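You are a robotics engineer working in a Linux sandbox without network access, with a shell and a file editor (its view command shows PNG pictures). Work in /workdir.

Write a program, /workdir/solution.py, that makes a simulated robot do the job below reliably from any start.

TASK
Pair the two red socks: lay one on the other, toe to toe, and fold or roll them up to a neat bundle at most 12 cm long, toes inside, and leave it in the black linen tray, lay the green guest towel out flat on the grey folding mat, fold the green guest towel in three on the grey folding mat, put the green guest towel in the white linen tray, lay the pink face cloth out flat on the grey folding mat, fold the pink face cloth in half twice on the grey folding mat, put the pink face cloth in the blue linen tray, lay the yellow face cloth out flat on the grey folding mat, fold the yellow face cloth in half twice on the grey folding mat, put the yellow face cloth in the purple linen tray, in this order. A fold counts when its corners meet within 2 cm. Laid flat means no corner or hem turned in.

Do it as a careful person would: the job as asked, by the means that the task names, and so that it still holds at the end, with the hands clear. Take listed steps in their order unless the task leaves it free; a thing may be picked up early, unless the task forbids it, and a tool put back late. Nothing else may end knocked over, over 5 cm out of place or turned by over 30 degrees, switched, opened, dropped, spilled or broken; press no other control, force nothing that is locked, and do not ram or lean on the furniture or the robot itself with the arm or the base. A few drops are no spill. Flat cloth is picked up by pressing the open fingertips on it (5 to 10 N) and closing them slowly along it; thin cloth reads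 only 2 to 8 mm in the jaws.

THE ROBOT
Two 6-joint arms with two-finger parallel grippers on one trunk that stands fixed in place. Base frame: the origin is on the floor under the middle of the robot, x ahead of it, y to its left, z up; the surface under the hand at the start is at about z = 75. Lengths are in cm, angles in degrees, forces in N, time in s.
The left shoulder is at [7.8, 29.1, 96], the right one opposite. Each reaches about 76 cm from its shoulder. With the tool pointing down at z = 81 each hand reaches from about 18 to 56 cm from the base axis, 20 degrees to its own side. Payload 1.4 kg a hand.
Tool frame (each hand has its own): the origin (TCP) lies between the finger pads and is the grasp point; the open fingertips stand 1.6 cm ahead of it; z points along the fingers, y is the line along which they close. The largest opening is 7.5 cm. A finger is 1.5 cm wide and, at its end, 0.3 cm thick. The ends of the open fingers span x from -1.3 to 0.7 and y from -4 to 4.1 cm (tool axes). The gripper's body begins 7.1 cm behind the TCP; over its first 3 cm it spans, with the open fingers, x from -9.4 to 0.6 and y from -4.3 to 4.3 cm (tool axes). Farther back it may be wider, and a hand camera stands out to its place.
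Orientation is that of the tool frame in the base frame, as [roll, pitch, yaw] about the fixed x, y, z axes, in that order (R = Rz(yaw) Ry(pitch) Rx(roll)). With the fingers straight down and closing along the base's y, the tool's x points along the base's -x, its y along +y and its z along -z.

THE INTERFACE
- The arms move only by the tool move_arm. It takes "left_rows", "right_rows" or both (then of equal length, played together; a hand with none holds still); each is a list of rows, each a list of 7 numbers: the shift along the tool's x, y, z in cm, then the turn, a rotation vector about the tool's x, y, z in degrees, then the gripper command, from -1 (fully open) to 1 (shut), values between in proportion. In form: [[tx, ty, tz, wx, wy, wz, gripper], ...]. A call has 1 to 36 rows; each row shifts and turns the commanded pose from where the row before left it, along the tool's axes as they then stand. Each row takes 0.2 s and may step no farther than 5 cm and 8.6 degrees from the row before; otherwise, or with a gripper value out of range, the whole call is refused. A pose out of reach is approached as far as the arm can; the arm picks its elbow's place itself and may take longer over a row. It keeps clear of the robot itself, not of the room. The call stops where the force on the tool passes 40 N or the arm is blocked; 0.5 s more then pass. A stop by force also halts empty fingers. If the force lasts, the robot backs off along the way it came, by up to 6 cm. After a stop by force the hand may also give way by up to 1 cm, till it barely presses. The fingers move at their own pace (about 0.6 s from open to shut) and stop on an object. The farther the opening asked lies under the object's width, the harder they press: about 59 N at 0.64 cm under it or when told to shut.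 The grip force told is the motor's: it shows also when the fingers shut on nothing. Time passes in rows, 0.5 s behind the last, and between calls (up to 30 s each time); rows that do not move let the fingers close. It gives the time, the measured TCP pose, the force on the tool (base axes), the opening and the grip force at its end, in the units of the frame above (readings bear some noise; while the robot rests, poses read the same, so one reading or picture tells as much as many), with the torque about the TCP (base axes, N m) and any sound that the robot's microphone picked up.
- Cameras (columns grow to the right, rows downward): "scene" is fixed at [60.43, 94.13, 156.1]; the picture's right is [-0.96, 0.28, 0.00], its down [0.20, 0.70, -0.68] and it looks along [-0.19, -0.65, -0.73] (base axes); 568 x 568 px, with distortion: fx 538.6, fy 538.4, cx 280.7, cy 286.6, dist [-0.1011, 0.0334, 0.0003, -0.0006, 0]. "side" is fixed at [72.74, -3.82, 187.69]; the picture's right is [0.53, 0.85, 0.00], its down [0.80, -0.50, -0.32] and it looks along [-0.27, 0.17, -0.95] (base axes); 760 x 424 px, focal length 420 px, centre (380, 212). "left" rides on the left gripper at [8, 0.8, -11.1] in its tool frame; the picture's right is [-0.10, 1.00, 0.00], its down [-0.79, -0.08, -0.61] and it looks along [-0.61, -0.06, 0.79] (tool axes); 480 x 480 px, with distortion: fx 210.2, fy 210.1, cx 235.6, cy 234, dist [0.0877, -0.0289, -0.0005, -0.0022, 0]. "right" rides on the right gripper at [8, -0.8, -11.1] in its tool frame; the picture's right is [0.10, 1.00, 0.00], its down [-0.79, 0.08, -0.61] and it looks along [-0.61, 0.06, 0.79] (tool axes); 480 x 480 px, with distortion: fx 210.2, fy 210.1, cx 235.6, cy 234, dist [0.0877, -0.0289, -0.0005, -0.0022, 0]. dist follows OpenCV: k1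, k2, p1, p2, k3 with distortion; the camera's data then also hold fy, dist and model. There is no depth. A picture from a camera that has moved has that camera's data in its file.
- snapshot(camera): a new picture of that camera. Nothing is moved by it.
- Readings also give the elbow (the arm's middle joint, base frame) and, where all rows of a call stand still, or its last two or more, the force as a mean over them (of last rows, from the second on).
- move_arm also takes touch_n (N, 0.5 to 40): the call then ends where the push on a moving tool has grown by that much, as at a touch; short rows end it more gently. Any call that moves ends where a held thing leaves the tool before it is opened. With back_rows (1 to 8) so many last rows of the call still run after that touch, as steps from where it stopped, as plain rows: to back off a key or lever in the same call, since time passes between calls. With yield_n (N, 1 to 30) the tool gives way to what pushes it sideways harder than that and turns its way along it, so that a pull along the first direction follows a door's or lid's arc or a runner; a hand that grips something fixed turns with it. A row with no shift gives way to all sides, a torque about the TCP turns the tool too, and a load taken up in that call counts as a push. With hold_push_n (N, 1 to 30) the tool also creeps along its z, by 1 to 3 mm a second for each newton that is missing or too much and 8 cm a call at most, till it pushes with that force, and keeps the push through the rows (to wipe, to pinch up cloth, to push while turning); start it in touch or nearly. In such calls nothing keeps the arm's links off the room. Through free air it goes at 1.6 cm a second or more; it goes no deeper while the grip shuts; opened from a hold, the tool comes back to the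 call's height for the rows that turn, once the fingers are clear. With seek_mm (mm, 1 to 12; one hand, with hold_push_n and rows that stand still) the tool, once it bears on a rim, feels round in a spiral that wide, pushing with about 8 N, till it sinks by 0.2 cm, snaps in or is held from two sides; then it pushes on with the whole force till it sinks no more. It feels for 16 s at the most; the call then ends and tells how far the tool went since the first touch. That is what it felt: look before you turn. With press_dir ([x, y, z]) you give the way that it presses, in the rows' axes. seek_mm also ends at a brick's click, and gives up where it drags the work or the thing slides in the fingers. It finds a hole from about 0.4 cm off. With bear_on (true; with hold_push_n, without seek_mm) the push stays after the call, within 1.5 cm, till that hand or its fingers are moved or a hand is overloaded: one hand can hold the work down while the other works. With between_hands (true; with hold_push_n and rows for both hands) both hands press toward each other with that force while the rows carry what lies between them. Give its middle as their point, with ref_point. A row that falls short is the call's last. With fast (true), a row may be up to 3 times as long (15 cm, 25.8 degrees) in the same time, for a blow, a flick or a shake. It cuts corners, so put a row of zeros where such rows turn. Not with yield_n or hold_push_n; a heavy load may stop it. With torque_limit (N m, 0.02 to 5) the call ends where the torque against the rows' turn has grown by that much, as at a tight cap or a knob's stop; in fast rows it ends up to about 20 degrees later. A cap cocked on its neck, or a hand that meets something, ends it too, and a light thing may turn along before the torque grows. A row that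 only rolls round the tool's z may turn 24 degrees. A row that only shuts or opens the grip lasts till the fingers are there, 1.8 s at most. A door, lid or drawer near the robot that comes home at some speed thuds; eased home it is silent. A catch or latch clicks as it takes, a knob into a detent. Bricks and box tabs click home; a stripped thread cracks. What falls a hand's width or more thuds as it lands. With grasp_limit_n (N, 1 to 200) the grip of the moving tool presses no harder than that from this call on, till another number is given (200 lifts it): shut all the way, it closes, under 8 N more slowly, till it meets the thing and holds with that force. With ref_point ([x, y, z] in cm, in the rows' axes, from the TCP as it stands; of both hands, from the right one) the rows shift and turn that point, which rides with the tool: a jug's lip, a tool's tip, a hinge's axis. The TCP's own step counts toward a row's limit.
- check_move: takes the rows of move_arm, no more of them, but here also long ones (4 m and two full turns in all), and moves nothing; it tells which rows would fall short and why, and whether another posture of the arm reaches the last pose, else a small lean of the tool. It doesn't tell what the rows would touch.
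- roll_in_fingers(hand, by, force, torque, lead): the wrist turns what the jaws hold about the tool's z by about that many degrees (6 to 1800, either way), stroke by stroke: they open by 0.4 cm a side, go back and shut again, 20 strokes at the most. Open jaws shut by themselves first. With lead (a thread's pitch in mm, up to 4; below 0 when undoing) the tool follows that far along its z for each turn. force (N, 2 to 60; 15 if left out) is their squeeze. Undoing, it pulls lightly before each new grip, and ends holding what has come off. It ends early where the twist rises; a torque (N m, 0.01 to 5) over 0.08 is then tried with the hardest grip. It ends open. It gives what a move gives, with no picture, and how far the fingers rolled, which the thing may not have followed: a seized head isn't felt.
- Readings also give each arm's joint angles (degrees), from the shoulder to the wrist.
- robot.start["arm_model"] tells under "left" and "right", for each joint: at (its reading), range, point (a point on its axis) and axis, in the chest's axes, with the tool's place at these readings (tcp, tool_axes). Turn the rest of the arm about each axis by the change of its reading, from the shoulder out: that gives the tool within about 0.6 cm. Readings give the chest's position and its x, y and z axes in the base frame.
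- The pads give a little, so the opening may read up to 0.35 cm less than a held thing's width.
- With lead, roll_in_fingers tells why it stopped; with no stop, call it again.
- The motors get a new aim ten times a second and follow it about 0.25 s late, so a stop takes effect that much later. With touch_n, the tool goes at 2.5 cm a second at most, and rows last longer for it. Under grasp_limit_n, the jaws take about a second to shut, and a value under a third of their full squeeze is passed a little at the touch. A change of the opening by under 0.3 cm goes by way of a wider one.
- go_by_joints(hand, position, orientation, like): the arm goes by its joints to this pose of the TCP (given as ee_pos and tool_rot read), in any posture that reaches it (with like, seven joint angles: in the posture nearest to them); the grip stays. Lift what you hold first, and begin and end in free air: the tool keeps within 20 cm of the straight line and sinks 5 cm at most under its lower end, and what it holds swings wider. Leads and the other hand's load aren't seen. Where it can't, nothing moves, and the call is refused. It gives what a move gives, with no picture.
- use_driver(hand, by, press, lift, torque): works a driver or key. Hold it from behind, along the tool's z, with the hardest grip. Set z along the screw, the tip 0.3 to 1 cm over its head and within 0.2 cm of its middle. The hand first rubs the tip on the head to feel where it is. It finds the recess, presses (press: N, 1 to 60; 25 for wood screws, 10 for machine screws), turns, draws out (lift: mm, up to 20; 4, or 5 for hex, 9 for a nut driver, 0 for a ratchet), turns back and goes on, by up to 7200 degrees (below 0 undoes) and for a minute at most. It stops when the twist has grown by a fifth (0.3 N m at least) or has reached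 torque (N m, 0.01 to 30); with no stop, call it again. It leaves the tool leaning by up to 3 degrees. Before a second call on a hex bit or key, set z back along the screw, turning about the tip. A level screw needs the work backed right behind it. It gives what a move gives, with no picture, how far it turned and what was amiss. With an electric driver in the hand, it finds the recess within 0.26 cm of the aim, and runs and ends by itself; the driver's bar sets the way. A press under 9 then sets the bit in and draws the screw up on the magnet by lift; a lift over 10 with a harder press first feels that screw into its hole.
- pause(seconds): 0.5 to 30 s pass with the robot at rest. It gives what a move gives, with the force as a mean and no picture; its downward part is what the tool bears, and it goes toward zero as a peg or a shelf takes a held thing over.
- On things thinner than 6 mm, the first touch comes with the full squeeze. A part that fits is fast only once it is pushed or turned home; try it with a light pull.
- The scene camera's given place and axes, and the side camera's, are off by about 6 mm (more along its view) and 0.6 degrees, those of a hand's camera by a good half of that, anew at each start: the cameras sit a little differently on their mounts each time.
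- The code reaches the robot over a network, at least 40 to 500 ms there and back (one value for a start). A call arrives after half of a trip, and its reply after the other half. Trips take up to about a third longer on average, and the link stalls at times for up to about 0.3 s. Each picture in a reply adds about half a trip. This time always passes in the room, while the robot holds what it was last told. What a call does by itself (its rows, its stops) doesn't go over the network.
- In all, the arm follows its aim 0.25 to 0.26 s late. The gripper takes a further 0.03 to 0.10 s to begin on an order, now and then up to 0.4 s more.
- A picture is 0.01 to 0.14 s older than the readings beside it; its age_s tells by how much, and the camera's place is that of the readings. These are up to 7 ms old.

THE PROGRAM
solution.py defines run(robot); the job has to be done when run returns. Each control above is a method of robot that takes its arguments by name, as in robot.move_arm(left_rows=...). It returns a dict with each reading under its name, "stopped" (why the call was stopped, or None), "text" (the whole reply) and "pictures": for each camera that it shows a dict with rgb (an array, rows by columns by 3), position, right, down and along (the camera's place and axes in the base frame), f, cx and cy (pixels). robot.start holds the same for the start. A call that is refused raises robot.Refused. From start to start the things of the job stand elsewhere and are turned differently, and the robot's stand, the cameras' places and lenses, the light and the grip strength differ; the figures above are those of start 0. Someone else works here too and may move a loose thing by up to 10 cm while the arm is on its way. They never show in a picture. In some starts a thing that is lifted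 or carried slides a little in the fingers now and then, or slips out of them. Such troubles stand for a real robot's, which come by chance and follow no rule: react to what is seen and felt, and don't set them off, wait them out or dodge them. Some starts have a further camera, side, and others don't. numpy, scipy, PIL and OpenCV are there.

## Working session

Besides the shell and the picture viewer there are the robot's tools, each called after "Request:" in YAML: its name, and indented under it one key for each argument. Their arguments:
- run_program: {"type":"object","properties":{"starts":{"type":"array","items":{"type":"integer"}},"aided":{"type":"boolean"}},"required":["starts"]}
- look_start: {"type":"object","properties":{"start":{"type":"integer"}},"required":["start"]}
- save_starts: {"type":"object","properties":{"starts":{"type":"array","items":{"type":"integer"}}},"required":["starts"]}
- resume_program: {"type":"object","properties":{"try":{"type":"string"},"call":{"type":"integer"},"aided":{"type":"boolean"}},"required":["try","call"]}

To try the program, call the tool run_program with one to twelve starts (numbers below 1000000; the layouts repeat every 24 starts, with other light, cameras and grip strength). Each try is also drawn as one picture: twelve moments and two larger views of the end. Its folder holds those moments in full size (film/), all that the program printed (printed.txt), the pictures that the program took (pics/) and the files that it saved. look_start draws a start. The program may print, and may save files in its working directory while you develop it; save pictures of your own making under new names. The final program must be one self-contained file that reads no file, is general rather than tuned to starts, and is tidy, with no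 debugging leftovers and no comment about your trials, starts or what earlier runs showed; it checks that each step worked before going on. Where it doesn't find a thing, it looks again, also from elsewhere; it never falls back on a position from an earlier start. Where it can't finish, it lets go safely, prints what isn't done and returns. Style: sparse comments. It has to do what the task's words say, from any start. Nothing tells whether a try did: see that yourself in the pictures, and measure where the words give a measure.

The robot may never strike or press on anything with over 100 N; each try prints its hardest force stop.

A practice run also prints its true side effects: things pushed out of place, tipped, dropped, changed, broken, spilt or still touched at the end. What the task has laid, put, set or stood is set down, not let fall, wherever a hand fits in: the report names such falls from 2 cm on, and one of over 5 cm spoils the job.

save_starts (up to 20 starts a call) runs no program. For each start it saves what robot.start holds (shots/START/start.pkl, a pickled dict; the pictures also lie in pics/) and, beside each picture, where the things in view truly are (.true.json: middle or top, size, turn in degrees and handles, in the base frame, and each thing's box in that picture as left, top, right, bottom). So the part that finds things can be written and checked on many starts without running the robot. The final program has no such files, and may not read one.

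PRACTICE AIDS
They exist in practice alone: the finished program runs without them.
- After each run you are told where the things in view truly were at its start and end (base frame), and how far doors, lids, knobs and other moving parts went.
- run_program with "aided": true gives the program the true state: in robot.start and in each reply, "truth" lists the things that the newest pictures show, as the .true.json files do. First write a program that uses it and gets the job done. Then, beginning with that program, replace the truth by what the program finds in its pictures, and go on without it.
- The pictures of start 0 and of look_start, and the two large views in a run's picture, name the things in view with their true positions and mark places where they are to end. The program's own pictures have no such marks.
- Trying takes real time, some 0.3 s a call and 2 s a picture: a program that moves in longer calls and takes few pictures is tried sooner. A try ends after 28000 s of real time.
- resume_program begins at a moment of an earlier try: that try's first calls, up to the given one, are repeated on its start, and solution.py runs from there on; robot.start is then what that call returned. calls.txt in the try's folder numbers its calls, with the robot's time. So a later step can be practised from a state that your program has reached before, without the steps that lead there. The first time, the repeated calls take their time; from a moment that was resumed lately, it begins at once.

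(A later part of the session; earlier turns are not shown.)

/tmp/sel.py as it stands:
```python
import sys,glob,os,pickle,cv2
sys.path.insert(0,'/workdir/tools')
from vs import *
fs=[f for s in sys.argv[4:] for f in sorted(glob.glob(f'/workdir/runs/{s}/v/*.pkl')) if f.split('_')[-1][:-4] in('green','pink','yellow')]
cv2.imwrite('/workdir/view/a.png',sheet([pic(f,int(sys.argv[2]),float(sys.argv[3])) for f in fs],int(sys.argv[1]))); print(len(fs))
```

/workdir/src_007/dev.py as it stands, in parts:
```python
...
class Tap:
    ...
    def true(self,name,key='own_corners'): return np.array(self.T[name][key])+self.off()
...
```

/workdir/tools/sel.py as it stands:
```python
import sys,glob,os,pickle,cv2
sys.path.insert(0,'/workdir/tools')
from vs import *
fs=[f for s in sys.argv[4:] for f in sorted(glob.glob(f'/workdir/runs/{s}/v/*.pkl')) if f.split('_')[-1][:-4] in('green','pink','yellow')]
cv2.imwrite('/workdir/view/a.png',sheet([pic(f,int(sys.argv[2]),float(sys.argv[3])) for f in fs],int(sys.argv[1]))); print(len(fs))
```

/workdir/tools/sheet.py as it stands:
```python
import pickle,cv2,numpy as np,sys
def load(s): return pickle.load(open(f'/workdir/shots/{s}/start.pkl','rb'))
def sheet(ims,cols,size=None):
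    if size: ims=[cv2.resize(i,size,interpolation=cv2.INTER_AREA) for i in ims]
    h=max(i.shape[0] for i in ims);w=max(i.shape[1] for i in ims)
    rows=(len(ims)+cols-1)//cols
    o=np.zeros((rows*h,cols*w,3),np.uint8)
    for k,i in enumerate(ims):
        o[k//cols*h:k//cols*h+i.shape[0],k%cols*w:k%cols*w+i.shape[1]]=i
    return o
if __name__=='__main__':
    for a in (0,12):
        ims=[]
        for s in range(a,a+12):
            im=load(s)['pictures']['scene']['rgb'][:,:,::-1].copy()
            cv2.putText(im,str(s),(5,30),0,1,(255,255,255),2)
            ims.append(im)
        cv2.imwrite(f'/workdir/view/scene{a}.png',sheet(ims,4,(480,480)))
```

View /workdir/start0/pics/000_scene.png

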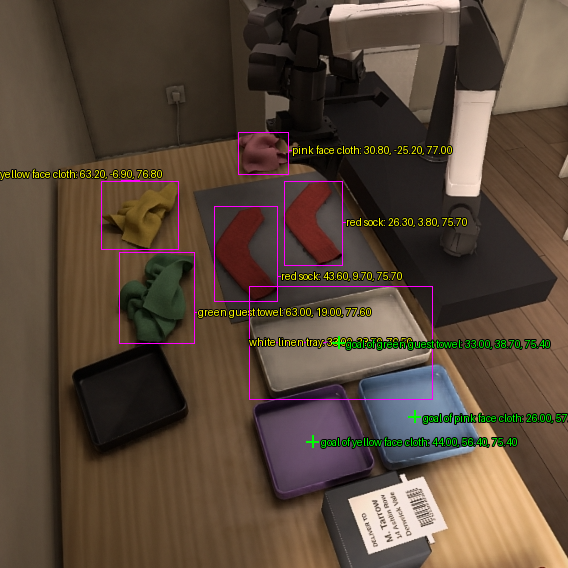

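```bash
cd /workdir; python3 -c "
import json
d=json.load(open('shots/0/pics/000_scene.true.json'))
for k,v in d.items():
    if k!='things': print(k,v)
for t in d['things']: print(t)
" | cut -c1-700; sed -n 1,200p runs/007_start5/say.txt | cut -c1-220 | tail -90
```

```text
time_s 0.0
{'name': 'linen sock', 'top': [71.2, 40.1, 75.4], 'size': [15.4, 15.4], 'yaw': 102.0}
{'name': 'red sock', 'centre': [26.3, 3.8, 75.7], 'corners': [[18.5, -8.4, 75.8], [23.2, -8.6, 75.9], [29.8, 18.6, 75.8], [24.3, 17.4, 76.0]], 'top_z': 76.5, 'own_corners': [[18.8, -8.7, 75.8], [32.4, 1.3, 75.8], [29.8, 18.6, 75.8], [24.3, 17.4, 76.0]], 'lies_open': 1.0, 'neck': [25.0, 1.2, 75.4], 'box': [284, 181, 342, 265]}
{'name': 'red sock', 'centre': [43.6, 9.7, 75.7], 'corners': [[37.3, -3.3, 75.8], [41.9, -3.0, 75.9], [45.6, 24.8, 75.8], [40.2, 23.1, 76.0]], 'top_z': 76.5, 'own_corners': [[37.6, -3.5, 75.8], [50.0, 7.9, 75.8], [45.6, 24.8, 75.8], [40.2, 23.1, 76.0]], 'lies_open': 1.0, 'neck': [42.7, 7.0, 75.4], 'box': [214, 206, 277, 301]}
{'name': 'green guest towel', 'centre': [63.0, 19.0, 77.6], 'corners': [[54.6, 8.6, 75.4], [60.7, 6.6, 75.6], [68.6, 28.4, 76.4], [64.1, 30.1, 76.1]], 'top_z': 82.5, 'own_corners': [[64.6, 26.9, 75.3], [71.3, 18.8, 75.7], [54.6, 8.6, 75.4], [66.5, 24.7, 80.6]], 'lies_open': 0.22, 'box': [119, 252, 194, 343]}
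{'name': 'grey folding mat', 'top': [34.0, 7.2, 75.3], 'size': [43.0, 34.0], 'yaw': 90.0}
{'name': 'linen towel', 'top': [33.0, 38.7, 75.4], 'size': [16.6, 29.4], 'yaw': -90.0}
{'name': 'pink face cloth', 'centre': [30.8, -25.2, 77.0], 'corners': [[23.2, -33.8, 75.7], [33.9, -33.5, 76.4], [36.3, -17.5, 75.3], [24.7, -19.0, 76.2]], 'top_z': 81.1, 'own_corners': [[24.7, -19.0, 76.2], [28.1, -26.4, 75.3], [23.2, -33.8, 75.7], [28.0, -17.8, 75.8]], 'lies_open': 0.31, 'box': [238, 132, 288, 174]}
{'name': 'linen pink', 'top': [26.0, 57.1, 75.4], 'size': [15.2, 15.2], 'yaw': -94.0}
{'name': 'yellow face cloth', 'centre': [63.2, -6.9, 76.8], 'corners': [[54.7, -15.9, 76.4], [55.5, -17.0, 77.1], [72.9, -8.3, 77.5], [63.8, 3.3, 75.5]], 'top_z': 80.6, 'own_corners': [[72.9, -8.3, 77.5], [67.7, -13.6, 75.3], [55.5, -17.0, 77.1], [69.3, -1.5, 75.3]], 'lies_open': 0.31, 'box': [101, 181, 178, 249]}
{'name': 'linen yellow', 'top': [44.0, 56.4, 75.4], 'size': [15.2, 15.2], 'yaw': -90.0}
{'name': 'white linen tray', 'centre': [33.0, 38.7, 76.5], 'size': [17.2, 30.0, 3.0], 'yaw': -90.0, 'tilt': 0, 'foot_top_z': [75.0, 78.0], 'box': [249, 286, 432, 399]}
[#86 157/976] shut [47.6,0.7,75.8] [-0.9,-1.0,8.0] 0.01 30.0 [46.5,21.1,75.7] [-1.2,0.1,7.4] 0.14 50.7
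[#91 164/993]    true [[48.1,-1.5,75.8],[23.9,-2.6,75.6],[22.6,21.3,75.6],[46.9,22.9,76.2]] 1.0 76.2
[#91 164/993] folded False [23.6,24.2,23.8,24.5] 0.62
[#91 164/993] FOLD 1 {'bite': 2.2,'opening': 3.0,'arc': 0.95,'tilt': 0,'two': 0} 0.47 ['left'] [-0.0,1.0]
[#93 166/998] close left [0.1,-0.1] 0.0 yaw/lean 1.64 0.0
[#94 168/1001] down [35.8,-0.9,75.8] [0.8,-0.5,7.1]
[#95 176/1024] shut [35.6,-0.2,75.8] [1.4,1.0,7.8] 0.41 33.3
[#96 179/1039] over [0.1,-0.4,0.2] [-0.3,1.2,1.4] 0.36
[#102 185/1056]    true [[46.2,24.0,75.8],[32.8,11.8,77.4],[22.5,20.6,75.6],[46.9,22.6,75.9]] 0.48 78.4
[#102 185/1056] folded True [23.7,9.6,23.7,13.0] 1.0
[#102 185/1056]  <lambda>
    for job in [lambda:socks(tap,f)]+[lambda L=L:linen_job(tap,f,L) for L in LINENS[k:]+LINENS[:k]]:
                                                 ~~~~~~~~~^^^^^^^^^
  File "solution.py",line 1293,in linen_job
    cost,spots,way,depth=f.stow_plan(q,ks,tray,P['bite'],P['opening'])
                         ~~~~~~~~~~~^^^^^^^^^^^^^^^^^^^^^^^^^^^^^^^^^^
  File "solution.py",line 1122,in stow_plan
    return min(plans,key=lambda p: p[0])
ValueError: min() iterable argument is empty

[#103 187/1059]    ! left hand out of reach,approached as far as the arm can: row 4 (row 4: joint 4 at its end (1 is at the shoulder); short by 1.8 cm and 0.0 degrees)
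[#103 187/1059] LINEN green guest towel
[#106 189/1064]    true [[62.1,36.2,75.3],[70.4,29.8,75.7],[56.0,17.8,75.4],[49.0,35.0,75.7]] 0.31 82.0
[#106 189/1064] flat? [19.9,22.7,17.9,20.2] 5.24 19.76 22.92
[#106 189/1064]    cand [(0.05,0.9),(0.18,8.4),(0.17,3.7),(0.55,0.5)]
[#106 189/1064] hold left [51.9,33.1] 147.86 0.0
[#108 191/1068] close left [0.0,0.0] 0.0 yaw/lean 45.86 0.0
[#109 193/1071] down [50.6,34.3,75.8] [-1.0,0.7,6.3]
[#110 196/1081] shut [51.1,33.8,75.7] [1.1,0.3,7.4] 0.36 33.8
[#116 208/1127]    true [[37.6,30.4,75.6],[50.8,32.2,75.6],[22.3,21.4,76.2],[23.6,-2.8,77.1]] 0.57 79.0
[#116 208/1127] flat? [45.4,21.2,43.5,19.9] 11.14 5.4 6.41
[#116 208/1127]    cand [(0.45,0.8),(0.23,8.3),(0.14,0.8),(0.51,0.4),(0.61,0.5)]
[#116 208/1127] hold left [39.5,27.6] 121.51 3.49 right [24.6,-0.8] 242.3 -7.3
[#118 211/1133] close left [0.0,0.1] 0.0 yaw/lean 31.51 0.0
[#119 211/1135] close right [-0.1,0.1] 0.0 yaw/lean -27.7 7.0
[#120 214/1140] down [38.6,29.3,75.8] [-0.6,0.2,7.9] [23.4,-2.4,75.7] [0.0,-1.9,8.0]
[#121 216/1155] shut [38.9,28.8,75.8] [0.8,-0.3,7.6] 0.25 32.8 [23.8,-1.5,75.7] [1.1,-0.2,7.6] 0.31 34.4
[#123 222/1186] taut stopped in row 4 (right hand): the force on the tool changed by as much as was asked; the commanded pose now lies on the row's line,as far along as the tool got 35.84 [1.6,-0.1,-0.2] [-1.1,0.5,-0.7] 
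[#123 222/1186]    true [[50.3,34.5,100.4],[52.9,35.0,75.4],[41.5,-2.2,78.4],[49.8,-1.0,102.2]] 0.21 102.2
[#129 231/1220]    true [[26.0,34.7,76.1],[51.1,35.1,75.7],[41.6,-2.5,75.6],[24.4,0.8,75.8]] 0.81 78.3
[#129 231/1220] flat? [38.0,21.4,39.4,25.1] 3.79 3.56 0.38
[#129 231/1220]    cand [(0.5,0.2),(0.46,2.2),(0.57,3.1),(0.55,0.4),(0.57,0.3)]
[#129 231/1220] hold left [28.4,32.7] 133.59 -8.59 right [27.4,1.3] 192.69 42.31
[#131 234/1225] close left [0.0,0.0] 0.0 yaw/lean 43.59 0.0
[#132 234/1227] close right [-0.5,1.0] 0.03999999910593033 yaw/lean 82.69 0.0
[#133 237/1233] down [27.0,34.0,75.6] [0.4,1.9,14.2] [25.3,2.7,76.0] [-0.1,-0.3,10.3]
[#134 240/1248] shut [27.5,33.4,75.7] [1.4,0.1,8.2] 0.25 53.8 [25.8,2.7,76.0] [1.4,0.9,8.0] 0.3 38.5
[#136 246/1273] taut stopped in row 4 (right hand): the force on the tool changed by as much as was asked; the commanded pose now lies on the row's line,as far along as the tool got 32.92 [0.0,-0.9,-0.6] [-1.2,0.2,-1.1] 
[#136 246/1273]    true [[49.8,33.7,101.5],[52.4,37.2,78.8],[54.3,-2.2,76.4],[52.4,-2.2,101.5]] 0.17 101.7
[#142 258/1314]    true [[24.7,34.5,76.2],[49.7,35.7,76.0],[50.1,-3.6,75.6],[24.8,-3.1,75.8]] 0.98 77.6
[#142 258/1314] flat? [38.5,24.9,39.3,25.1] 1.0 1.47 -0.57
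[#142 258/1314]    cand [(0.42,0.2),(0.56,0.8),(0.58,0.4),(0.38,0.6)]
[#142 258/1314] hold left [27.4,32.6] 135.49 -10.49 right [26.9,-1.2] 221.33 13.67
[#144 260/1318] close left [-0.1,0.0] 0.0 yaw/lean 45.49 0.0
[#145 260/1320] close right [-0.1,0.0] 0.0 yaw/lean -38.67 0.0
[#146 263/1324] down [25.8,33.8,75.6] [-0.6,1.5,12.0] [25.4,-2.6,75.7] [-0.1,-1.2,5.5]
[#147 266/1337] shut [26.3,33.3,75.7] [1.5,0.2,8.1] 0.24 54.4 [25.8,-1.9,75.6] [1.2,-0.9,7.1] 0.31 53.7
[#149 271/1359] taut stopped in row 5 (right hand): the force on the tool changed by as much as was asked; the commanded pose now lies on the row's line,as far along as the tool got 36.98 [0.4,-1.4,0.5] [-0.9,0.6,-0.1] 0
[#149 271/1359]    true [[49.5,35.1,101.8],[50.0,38.3,79.5],[51.5,-1.4,76.6],[49.6,-0.8,100.9]] 0.15 102.3
[#155 280/1392]    true [[24.2,36.6,76.5],[49.2,37.7,76.0],[49.3,-2.1,75.6],[24.4,-1.5,75.6]] 0.98 77.9
[#155 280/1392] flat? [38.5,24.8,39.5,25.2] 0.97 1.52 -0.56
[#155 280/1393] FOLD 0 {'bite': 1.6,'opening': 3.8,'arc': 0.95,'tilt': 0,'two': 1} 4.61 ['right','left'] [0.0,1.0]
[#157 285/1400] close right [-0.8,0.0] 0.0 yaw/lean 165.94 14.0
[#158 285/1402] close left [0.4,-0.1] 0.0 yaw/lean -14.06 21.0
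[#159 288/1406]    ! right hand out of reach,approached as far as the arm can: row 3 (row 3: the arm would meet the robot's body; short by 0.6 cm and 0.0 degrees)
[#164 295/1422]    true [[24.2,36.6,76.5],[49.2,37.7,76.0],[49.3,-2.1,75.6],[24.4,-1.5,75.6]] 0.98 77.9
[#164 295/1422] folded False [38.1,24.4,39.2,25.3] 0.93
[#164 295/1422] FOLD 1 {'bite': 2.2,'opening': 3.8,'arc': 0.7,'tilt': 0,'two': 0} 0.96 ['left'] [0.0,-1.0]
[#166 297/1426] close left [0.0,0.1] 0.0 yaw/lean 0.48 0.0
[#167 299/1429] down [37.8,36.8,75.7] [-0.3,0.5,6.6]
[#168 302/1440] shut [37.1,36.5,76.0] [-0.6,-0.2,8.4] 0.33 54.2
[#169 307/1467] over [0.1,0.3,0.3] [-2.1,1.4,1.4] 0.29
[#173 311/1479]    true [[24.7,1.9,76.2],[40.5,10.2,77.6],[49.3,-2.1,75.6],[24.4,-1.5,75.6]] 0.52 79.0
[#173 311/1479] folded True [20.3,24.9,19.3,25.0] 0.82
[#173 311/1479] STOW {'bite': 2.0,'opening': 4.0,'mode': 'crease'} 0.03 ['left'] 90.0 19.8
[#175 313/1483] close left [-0.1,-0.1] 0.0 yaw/lean -4.05 0.0
[#176 316/1488] down [38.1,18.1,76.2] [2.0,2.8,24.3]
[#177 318/1502] shut [38.0,17.3,76.7] [1.0,-0.0,10.8] 0.44 53.7
[#177 318/1502]  return self.play({h: [(*between(way[int(s)],way[int(s) + 1],s % 1),self.grip[h] if grip is None else grip)
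           ~~~~~~~~~^^^^^^^^^^^^^^^^^^^^^^^^^^^^^^^^^^^^^^^^^^^^^^^^^^^^^^^^^^^^^^^^^^^^^^^^^^^^^^^^^^^^^^^^^^^^^
                          for s in stops] for h,way in ways.items()},**options)
                          ^^^^^^^^^^^^^^^^^^^^^^^^^^^^^^^^^^^^^^^^^^^^^^^^^^^^^^^
  File "solution.py",line 556,in play
    self.now = self.robot.move_arm(**rows,**options)
               ~~~~~~~~~~~~~~~~~~~^^^^^^^^^^^^^^^^^^^
  File "solution.py",line 1174,in call
    if time.time()-self.t0>self.cap: raise TimeUp()
                                     ^^^^^^^^^^^^^^
<run_path>.TimeUp
```

```bash
cd /workdir; export OMP_NUM_THREADS=1; python3 tools/sel.py 8 230 24 007_start5 007_start13 007_start1 007_start7
```

```text
45
```

View /workdir/view/a.png

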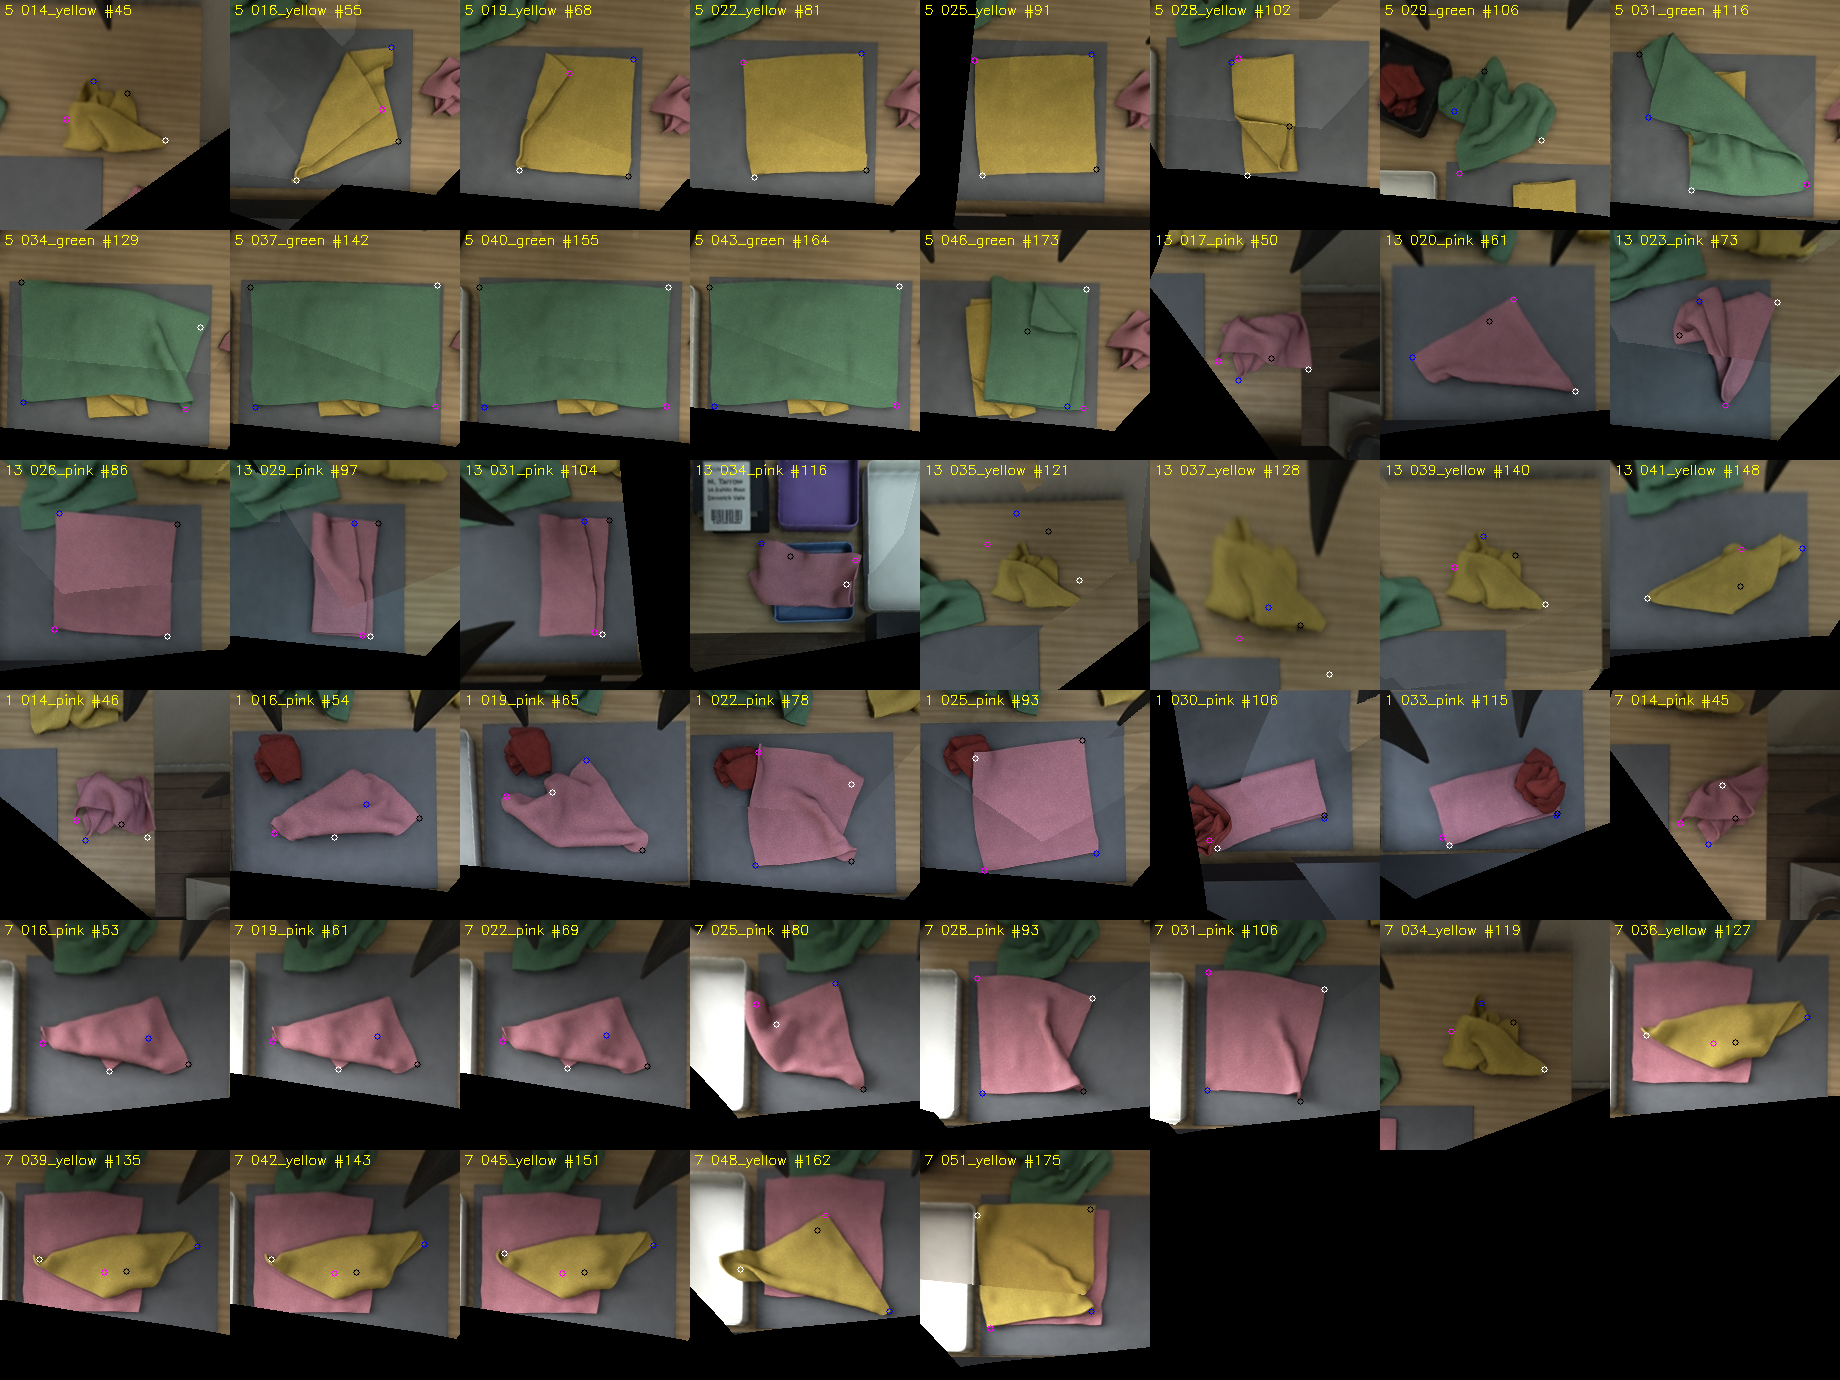

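```bash
cd /workdir; export OMP_NUM_THREADS=1; cat tools/corners.py; grep -h "SOCKS" runs/007_start*/say.txt | cut -c1-150; ls -d runs/007_start*; GAM=1 TOP=17 python3 tools/vs.py 10 185 '007_start0/v/*red' '007_start2/v/*red' '007_start4/v/*red' '007_start5/v/*red' '007_start6/v/*red' '007_start8/v/*red' '007_start12/v/*red' '007_start15/v/*red' '007_start17/v/*red' '007_start7/v/*red'
```

```text
"""corners.py PREFIX...: collects corner candidates of linen surveys with labels -> /tmp/corners.pkl"""
import pickle,json,sys,numpy as np,cv2,collections,glob,os
sys.path.insert(0,'/workdir/tools')
from vs import *
out=[]
for run in [r for p in sys.argv[1:] for r in sorted(glob.glob(f'/workdir/runs/{p}_start*'))]:
    K={}
    if os.path.exists(run+'/known.pkl'):
        f=open(run+'/known.pkl','rb')
        try:
            while 1: k,c,kn=pickle.load(f); K[k]=kn
        except EOFError: pass
    for f in sorted(glob.glob(run+'/v/*.pkl')):
        k,col=os.path.basename(f)[:-4].split('_')
        if int(k) not in K or col not in('green','pink','yellow'): continue
        d=lv(f); name=[n for n in d['T'] if n.startswith(col)][0]; t=d['T'][name]
        vs=[mkview(v) for v in d['views']]; P=d['pts'][0]; c=(P.max(0)+P.min(0))/2
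        o=G['Patch'](vs,col,c,30).outlines()[0]
        C=np.array(t['own_corners'])+np.r_[d['mat'][:2]-d['T']['grey folding mat']['top'][:2],0]
        Cp=vs[0].on_plane(vs[0].project(C),75.7)[:,:2]
        for cn in o.corners():
            dist=np.linalg.norm(Cp-cn.point,axis=1); j=dist.argmin()
            # shading across the corner, seen from above
            g=np.mgrid[-4:4.01:0.15,-4:4.01:0.15].transpose(1,2,0)@G['rot']([0,0,cn.out])[:2,:2].T+cn.point
            v=max(vs,key=lambda v:(G['sample'](v.free,v.project(G['raised'](g,75.7)))>0.99).mean()); uv=v.project(G['raised'](g,75.7))
            out.append(dict(f=f,col=col,d=dist[j],z=C[j,2],n2=np.sort(dist)[1],angle=cn.angle,blunt=cn.blunt,angles=cn.angles,runs=cn.runs,point=cn.point,
                 rel=G['norm'](cn.point-o.centre)/np.linalg.norm(o.pts-o.centre,axis=1).max(),known=min([G['norm'](cn.point-q) for q in K[int(k)]],default=99),
                 L=G['sample'](v.ch,uv)[...,2],M=o.patch.at(g),rgb=cv2.remap(v.rgb,uv.astype(np.float32),None,cv2.INTER_CUBIC),area=o.area,edge=o.distance(Cp)))
pickle.dump(out,open('/tmp/corners.pkl','wb')); d=np.array([o['d'] for o in out]); print(len(out),len({o['f'] for o in out}),np.histogram(d,[0,.5,1,1.5,2,2.5,3,5,50])[0])
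[#0 0/0] SOCKS {'bite': 2.6,'opening': 4.2,'folds': 2,'arc': 0.9,'lift': 'soft','swap': 1}
[#0 0/0] SOCKS {'bite': 2.6,'opening': 4.2,'folds': 2,'arc': 0.6,'lift': 'soft','swap': 1}
[#0 0/0] SOCKS {'bite': 2.0,'opening': 3.4,'folds': 2,'arc': 0.9,'lift': 'across','swap': 0}
[#0 0/0] SOCKS {'bite': 2.6,'opening': 4.2,'folds': 3,'arc': 0.6,'lift': 'soft','swap': 0}
[#0 0/0] SOCKS {'bite': 2.0,'opening': 4.2,'folds': 3,'arc': 0.6,'lift': 'soft','swap': 0}
[#0 0/0] SOCKS {'bite': 2.6,'opening': 3.4,'folds': 2,'arc': 0.9,'lift': 'edge','swap': 0}
[#0 0/0] SOCKS {'bite': 2.6,'opening': 4.2,'folds': 2,'arc': 0.6,'lift': 'edge','swap': 0}
[#0 0/0] SOCKS {'bite': 2.6,'opening': 3.4,'folds': 3,'arc': 0.6,'lift': 'across','swap': 1}
[#0 0/0] SOCKS {'bite': 2.6,'opening': 4.2,'folds': 2,'arc': 0.6,'lift': 'soft','swap': 1}
[#0 0/0] SOCKS {'bite': 2.6,'opening': 4.2,'folds': 2,'arc': 0.6,'lift': 'edge','swap': 0}
[#0 0/0] SOCKS {'bite': 2.0,'opening': 3.4,'folds': 2,'arc': 0.9,'lift': 'soft','swap': 0}
[#0 0/0] SOCKS {'bite': 2.6,'opening': 3.4,'folds': 2,'arc': 0.9,'lift': 'across','swap': 0}
runs/007_start0
runs/007_start1
runs/007_start12
runs/007_start13
runs/007_start15
runs/007_start17
runs/007_start2
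runs/007_start4
runs/007_start5
runs/007_start6
runs/007_start7
runs/007_start8
52
```

View /workdir/view/a.png

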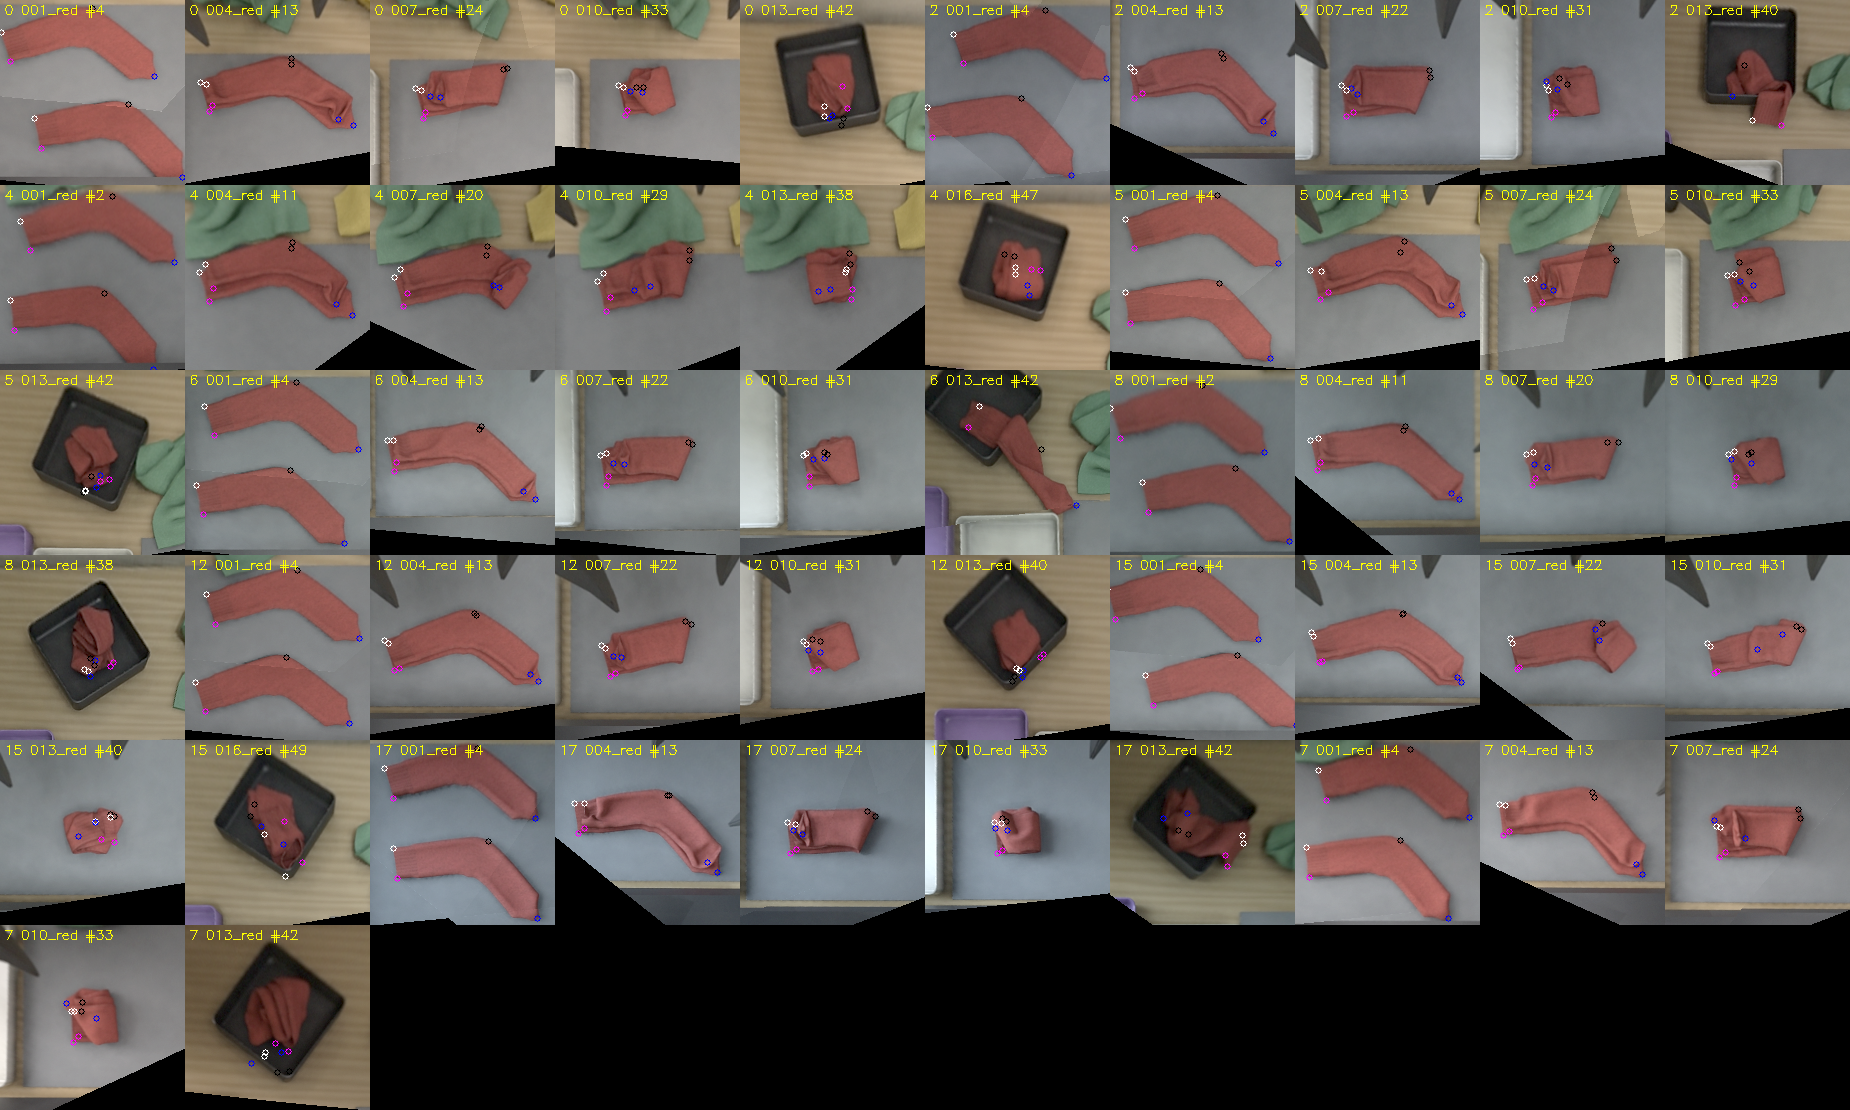

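```bash
cd /workdir; cat tools/fitc.py; grep -h "   !" runs/007_start*/say.txt | sed 's/^\[[^]]*\]//' | cut -c1-260 | sort | uniq | head -30; grep -h "taut" runs/007_start*/say.txt | sed 's/stopped in.*tool got//' | cut -c1-120 | head -50
```

```text
import pickle,numpy as np
from scipy import optimize,ndimage
D=[o for o in pickle.load(open('/tmp/corners.pkl','rb')) if not 1.5<o['d']<2.5]
y=np.array([o['d']<1.5 for o in D],float); run=np.array([hash(o['f'].split('/')[-3])%97 for o in D])
g=np.mgrid[-4:4.01:0.15,-4:4.01:0.15].transpose(1,2,0); r=np.linalg.norm(g,axis=-1)
def shade(o):
    m=ndimage.binary_erosion(o['M']>0.2,iterations=2)&(r<3.5)
    return o['L'][m].std() if m.sum()>10 else 0.3
F=dict(
 over=lambda o:np.clip(o['angle']-92,0,70)/20, under=lambda o:np.clip(85-o['angle'],0,60)/20, blunt=lambda o:min(o['blunt'],1.5),
 a3=lambda o:np.clip(o['angles'][0]-95,0,70)/20, a6=lambda o:np.clip(o['angles'][1]-92,0,70)/20, a12=lambda o:min(abs(o['angles'][2]-90),60)/20,a22=lambda o:min(abs(o['angles'][3]-90),60)/20,
 run0=lambda o:np.log(o['runs'][0]+1), run1=lambda o:np.log(o['runs'][1]+1), rel=lambda o:o['rel'], known=lambda o:np.exp(-(o['known']/3)**2),
 shade=lambda o:np.log(shade(o)+0.02), far=lambda o:float(o['known']==99))
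X={k:np.array([f(o) for o in D]) for k,f in F.items()}
def fit(A,y):
    def loss(w):
        z=A@w; return np.logaddexp(0,-z*(2*y-1)).sum()+0.1*(w[:-1]**2).sum(),A.T@(1/(1+np.exp(-z))-y)+0.2*np.r_[w[:-1],0]
    return optimize.minimize(loss,np.zeros(A.shape[1]),jac=True).x
def cv(keys):
    A=np.c_[np.array([X[k] for k in keys]).T,np.ones(len(y))]; z=np.zeros(len(y))
    for k in set(run): z[run==k]=A[run==k]@fit(A[run!=k],y[run!=k])
    return np.logaddexp(0,-z*(2*y-1)).mean(),((z>0)==y).mean(),fit(A,y),z
keys=[]
for _ in range(8):
    k=min((k for k in F if k not in keys),key=lambda k:cv(keys+[k])[0]); keys.append(k); l,a,w,z=cv(keys); print(keys,round(l,3),round(a,3),w.round(2))
p=1/(1+np.exp(-z))
for a,b in((0,.1),(.1,.3),(.3,.5),(.5,.7),(.7,.9),(.9,1)): m=(p>=a)&(p<b); print(a,b,m.sum(),y[m].mean().round(2))
    ! left hand out of reach,approached as far as the arm can: row 1 (row 1: the arm can't take that pose from this posture; short by 0.0 cm and 3.0 degrees) | stops so far: 1
    ! left hand out of reach,approached as far as the arm can: row 1 (row 1: the arm is stretched; short by 0.0 cm and 3.0 degrees) | stops so far: 1
    ! left hand out of reach,approached as far as the arm can: row 3 (row 3: the arm is stretched; short by 1.2 cm and 0.0 degrees) | stops so far: 1
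    ! left hand out of reach,approached as far as the arm can: row 3 (row 3: the arm would meet the other arm; short by 1.4 cm and 5.0 degrees) | right hand out of reach,approached as far as the arm can: 
    ! left hand out of reach,approached as far as the arm can: row 4 (row 4: joint 4 at its end (1 is at the shoulder); short by 1.3 cm and 0.0 degrees)
    ! left hand out of reach,approached as far as the arm can: row 4 (row 4: joint 4 at its end (1 is at the shoulder); short by 1.8 cm and 0.0 degrees)
    ! left hand out of reach,approached as far as the arm can: row 6 (row 6: the arm is stretched; short by 0.0 cm and 0.0 degrees) | stops so far: 1
    ! left hand out of reach,approached as far as the arm can: row 8 (row 8: the arm would meet the other arm; short by 0.9 cm and 1.0 degrees)
    ! left hand out of reach,approached as far as the arm can: row 8 (row 8: the arm would meet the other arm; short by 1.0 cm and 1.0 degrees)
    ! left hand out of reach,approached as far as the arm can: row 8 (row 8: the arm would meet the other arm; short by 1.0 cm and 1.0 degrees) | stops so far: 1
    ! left hand out of reach,approached as far as the arm can: row 8 (row 8: the arm would meet the other arm; short by 1.7 cm and 1.0 degrees)
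    ! left hand out of reach,approached as far as the arm can: row 8 (row 8: the arm would meet the other arm; short by 2.8 cm and 2.0 degrees) | the right forearm leant on something,up to 24 N | stops so
    ! left hand out of reach,approached as far as the arm can: row 9 (row 9: the arm would meet the other arm; short by 0.7 cm and 1.0 degrees) | right hand out of reach,approached as far as the arm can: 
    ! right hand out of reach,approached as far as the arm can: row 1 (row 1: the arm can't take that pose from this posture; short by 0.0 cm and 4.0 degrees) | stops so far: 1,the hardest at 52 N
    ! right hand out of reach,approached as far as the arm can: row 1 (row 1: the arm can't take that pose from this posture; short by 1.4 cm and 2.0 degrees)
    ! right hand out of reach,approached as far as the arm can: row 1 (row 1: the arm would meet the other arm; short by 1.8 cm and 1.0 degrees)
    ! right hand out of reach,approached as far as the arm can: row 1 (row 1: the arm would meet the other arm; short by 7.3 cm and 8.0 degrees)
    ! right hand out of reach,approached as far as the arm can: row 3 (row 3: the arm is stretched; short by 0.0 cm and 0.0 degrees) | stops so far: 1,the hardest at 46 N
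    ! right hand out of reach,approached as far as the arm can: row 3 (row 3: the arm would meet the robot's body; short by 0.6 cm and 0.0 degrees)
    ! right hand out of reach,approached as far as the arm can: row 4 (row 4: joint 4 at its end (1 is at the shoulder); short by 1.3 cm and 0.0 degrees)
    ! right hand out of reach,approached as far as the arm can: row 4 (row 4: joint 4 at its end (1 is at the shoulder); short by 2.3 cm and 1.0 degrees) | stops so far: 1
    ! right hand out of reach,approached as far as the arm can: row 4 (row 4: the arm would meet the other arm; short by 1.1 cm and 1.0 degrees)
    ! stopped in row 12 (left hand): the held thing left the tool; the commanded pose is now the measured one
    ! stopped in row 2 (left hand): the held thing left the tool; the commanded pose is now the measured one
    ! stopped in row 3 (right hand): the held thing left the tool; the commanded pose is now the measured one
    ! stopped in row 4 (left hand): the held thing left the tool; the commanded pose is now the measured one
    ! stopped in row 5 (left hand): the held thing left the tool; the commanded pose is now the measured one
    ! stopped in row 6 (left hand): the held thing left the tool; the commanded pose is now the measured one
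    ! stops so far: 1
    ! stops so far: 1 | stopped in row 2 (left hand): the arm was blocked (arm near the other arm); the commanded pose is now the measured one
[#62 109/729] taut  37.08 [1.9,-2.0,0.8] [-1.4,0.7,-0.6] 0.33 0.26
[#75 132/810] taut  36.54 [-0.5,-0.9,-0.8] [-1.1,1.1,-0.6] 0.34 0.25
[#126 239/1173] taut  19.24 [0.2,-1.6,0.2] [-1.8,0.7,-2.3] 0.23 0.31
[#139 264/1269] taut  22.12 [-0.9,0.0,-1.0] [0.6,0.4,-0.1] 0.16 0.24
[#152 290/1366] taut  22.14 [-0.3,-0.1,-0.6] [-0.7,0.9,-0.9] 0.26 0.2
[#165 317/1469] taut  23.12 [-1.4,-1.1,-0.2] [0.7,1.7,-0.4] 0.24 0.26
[#61 95/637] taut  18.27 [-1.3,-0.7,-1.4] [-0.6,1.2,-1.1] 0.47 0.4
[#72 112/724] taut  19.73 [-1.1,-1.4,-1.2] [-1.5,0.5,-0.8] 0.24 0.31
[#87 148/882] taut  22.33 [-1.2,-0.5,-0.6] [-0.8,0.6,-1.2] 0.27 0.26
[#60 98/806] taut  35.21 [0.8,-2.6,0.7] [-0.7,1.4,-0.2] 0.26 0.22
[#73 121/878] taut  36.51 [-0.1,-1.3,0.0] [-2.4,-0.3,-1.2] 0.33 0.23
[#86 142/946] taut  36.93 [1.7,-1.3,0.3] [2.5,1.0,1.3] 0.28 0.25
[#138 231/1282] taut  11.55 [-1.9,-0.1,-1.8] [0.9,1.3,0.9] 0.47 0.43
[#159 276/1428] taut  19.79 [2.6,-1.6,0.8] [-1.2,0.9,-2.7] 0.25 0.24
[#57 110/893] taut None 32.41 [1.1,-2.3,0.3] [-0.6,0.8,-0.7] 0.14 0.2
[#80 164/1073] taut  21.17 [-0.3,-0.3,0.1] [-2.9,0.6,-1.6] 0.27 0.25
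[#69 121/783] taut  34.17 [0.5,-1.1,0.3] [1.0,0.9,-0.2] 0.26 0.28
[#82 143/850] taut  35.28 [1.2,-1.2,-0.5] [-1.3,1.5,-0.7] 0.26 0.22
[#95 171/937] taut  36.15 [-0.6,0.0,-1.0] [1.7,1.6,0.0] 0.28 0.43
[#145 256/1208] taut  17.29 [-0.3,-0.8,-1.8] [-1.2,1.4,-0.8] 0.3 0.21
[#178 318/1398] taut  21.93 [-1.4,-0.9,-0.6] [-0.3,0.5,-0.8] 0.2 0.24
[#72 114/775] taut None 33.58 [1.4,-1.5,0.6] [-1.9,-0.3,-0.7] 0.27 0.23
[#83 132/846] taut  20.26 [0.4,-1.1,0.3] [-1.8,0.8,0.5] 0.21 0.28
[#106 175/987] taut  20.95 [-0.7,-0.3,-0.6] [2.7,0.3,1.6] 0.3 0.25
[#119 200/1083] taut  20.96 [0.8,-1.0,-0.6] [0.0,0.8,-1.9] 0.25 0.24
[#142 245/1267] taut  35.36 [-2.1,0.7,-0.7] [1.5,0.7,0.5] 0.24 0.28
[#155 272/1370] taut  36.41 [0.3,-1.8,0.1] [1.3,0.8,1.3] 0.3 0.27
[#71 116/853] taut None 32.81 [-0.6,-2.5,-0.5] [-0.6,1.4,0.3] 0.41 0.38
[#82 140/981] taut  19.42 [-1.1,-0.8,-0.2] [-1.8,0.8,-0.9] 0.24 0.34
[#96 169/1099] taut  21.42 [0.7,-0.6,0.7] [-1.3,1.1,-0.8] 0.23 0.29
[#109 191/1196] taut  21.41 [-0.2,-0.8,-1.2] [-1.4,1.2,0.2] 0.25 0.3
[#132 231/1370] taut  33.88 [1.2,-2.4,0.9] [-1.7,1.1,-0.9] 0.23 0.24
[#145 253/1459] taut  33.81 [-0.6,0.0,-1.1] [1.0,-0.2,0.5] 0.36 0.27
[#77 126/976] taut  15.58 [0.2,-1.0,0.8] [-1.0,0.5,-1.1] 0.3 0.4
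[#90 149/1057] taut  22.77 [0.1,-1.9,-1.2] [-1.0,0.7,0.2] 0.2 0.21
[#103 172/1143] taut stopped in row 4 (left hand): the held thing left the tool; the commanded pose is now the measured 
[#124 210/1271] taut  21.38 [0.2,-2.4,0.2] [-1.1,0.2,-1.3] 0.26 0.29
[#62 115/850] taut  21.12 [0.3,-0.2,0.2] [-1.6,-1.1,-0.7] 0.26 0.32
[#75 138/926] taut  21.19 [1.2,-1.5,-0.4] [-1.9,0.4,-0.5] 0.29 0.27
[#123 222/1186] taut  35.84 [1.6,-0.1,-0.2] [-1.1,0.5,-0.7] 0.25 0.23
[#136 246/1273] taut  32.92 [0.0,-0.9,-0.6] [-1.2,0.2,-1.1] 0.23 0.23
[#149 271/1359] taut  36.98 [0.4,-1.4,0.5] [-0.9,0.6,-0.1] 0.24 0.27
[#52 84/695] taut  13.9 [-1.4,-0.9,-1.7] [-0.7,-0.3,-1.7] 0.29 0.47
[#139 236/1175] taut  18.24 [-1.4,-0.6,-0.9] [1.2,1.8,0.7] 0.34 0.27
[#150 266/1358] taut  23.42 [-0.5,-1.1,0.0] [1.7,2.5,0.9] 0.27 0.23
[#76 141/807] taut  16.77 [-0.6,-0.1,-1.2] [0.6,1.4,0.2] 0.19 0.27
[#87 163/880] taut  20.03 [-3.2,0.0,-1.4] [0.0,0.1,-0.3] 0.22 0.31
[#100 185/954] taut  20.08 [-1.1,-0.4,-1.3] [-1.4,0.7,-1.7] 0.21 0.24
[#113 214/1057] taut  21.9 [0.5,-1.7,0.3] [-0.3,1.4,-0.4] 0.22 0.26
[#158 296/1355] taut None 32.92 [1.8,-2.7,0.9] [2.0,2.4,-0.2] 0.29 0.2
```

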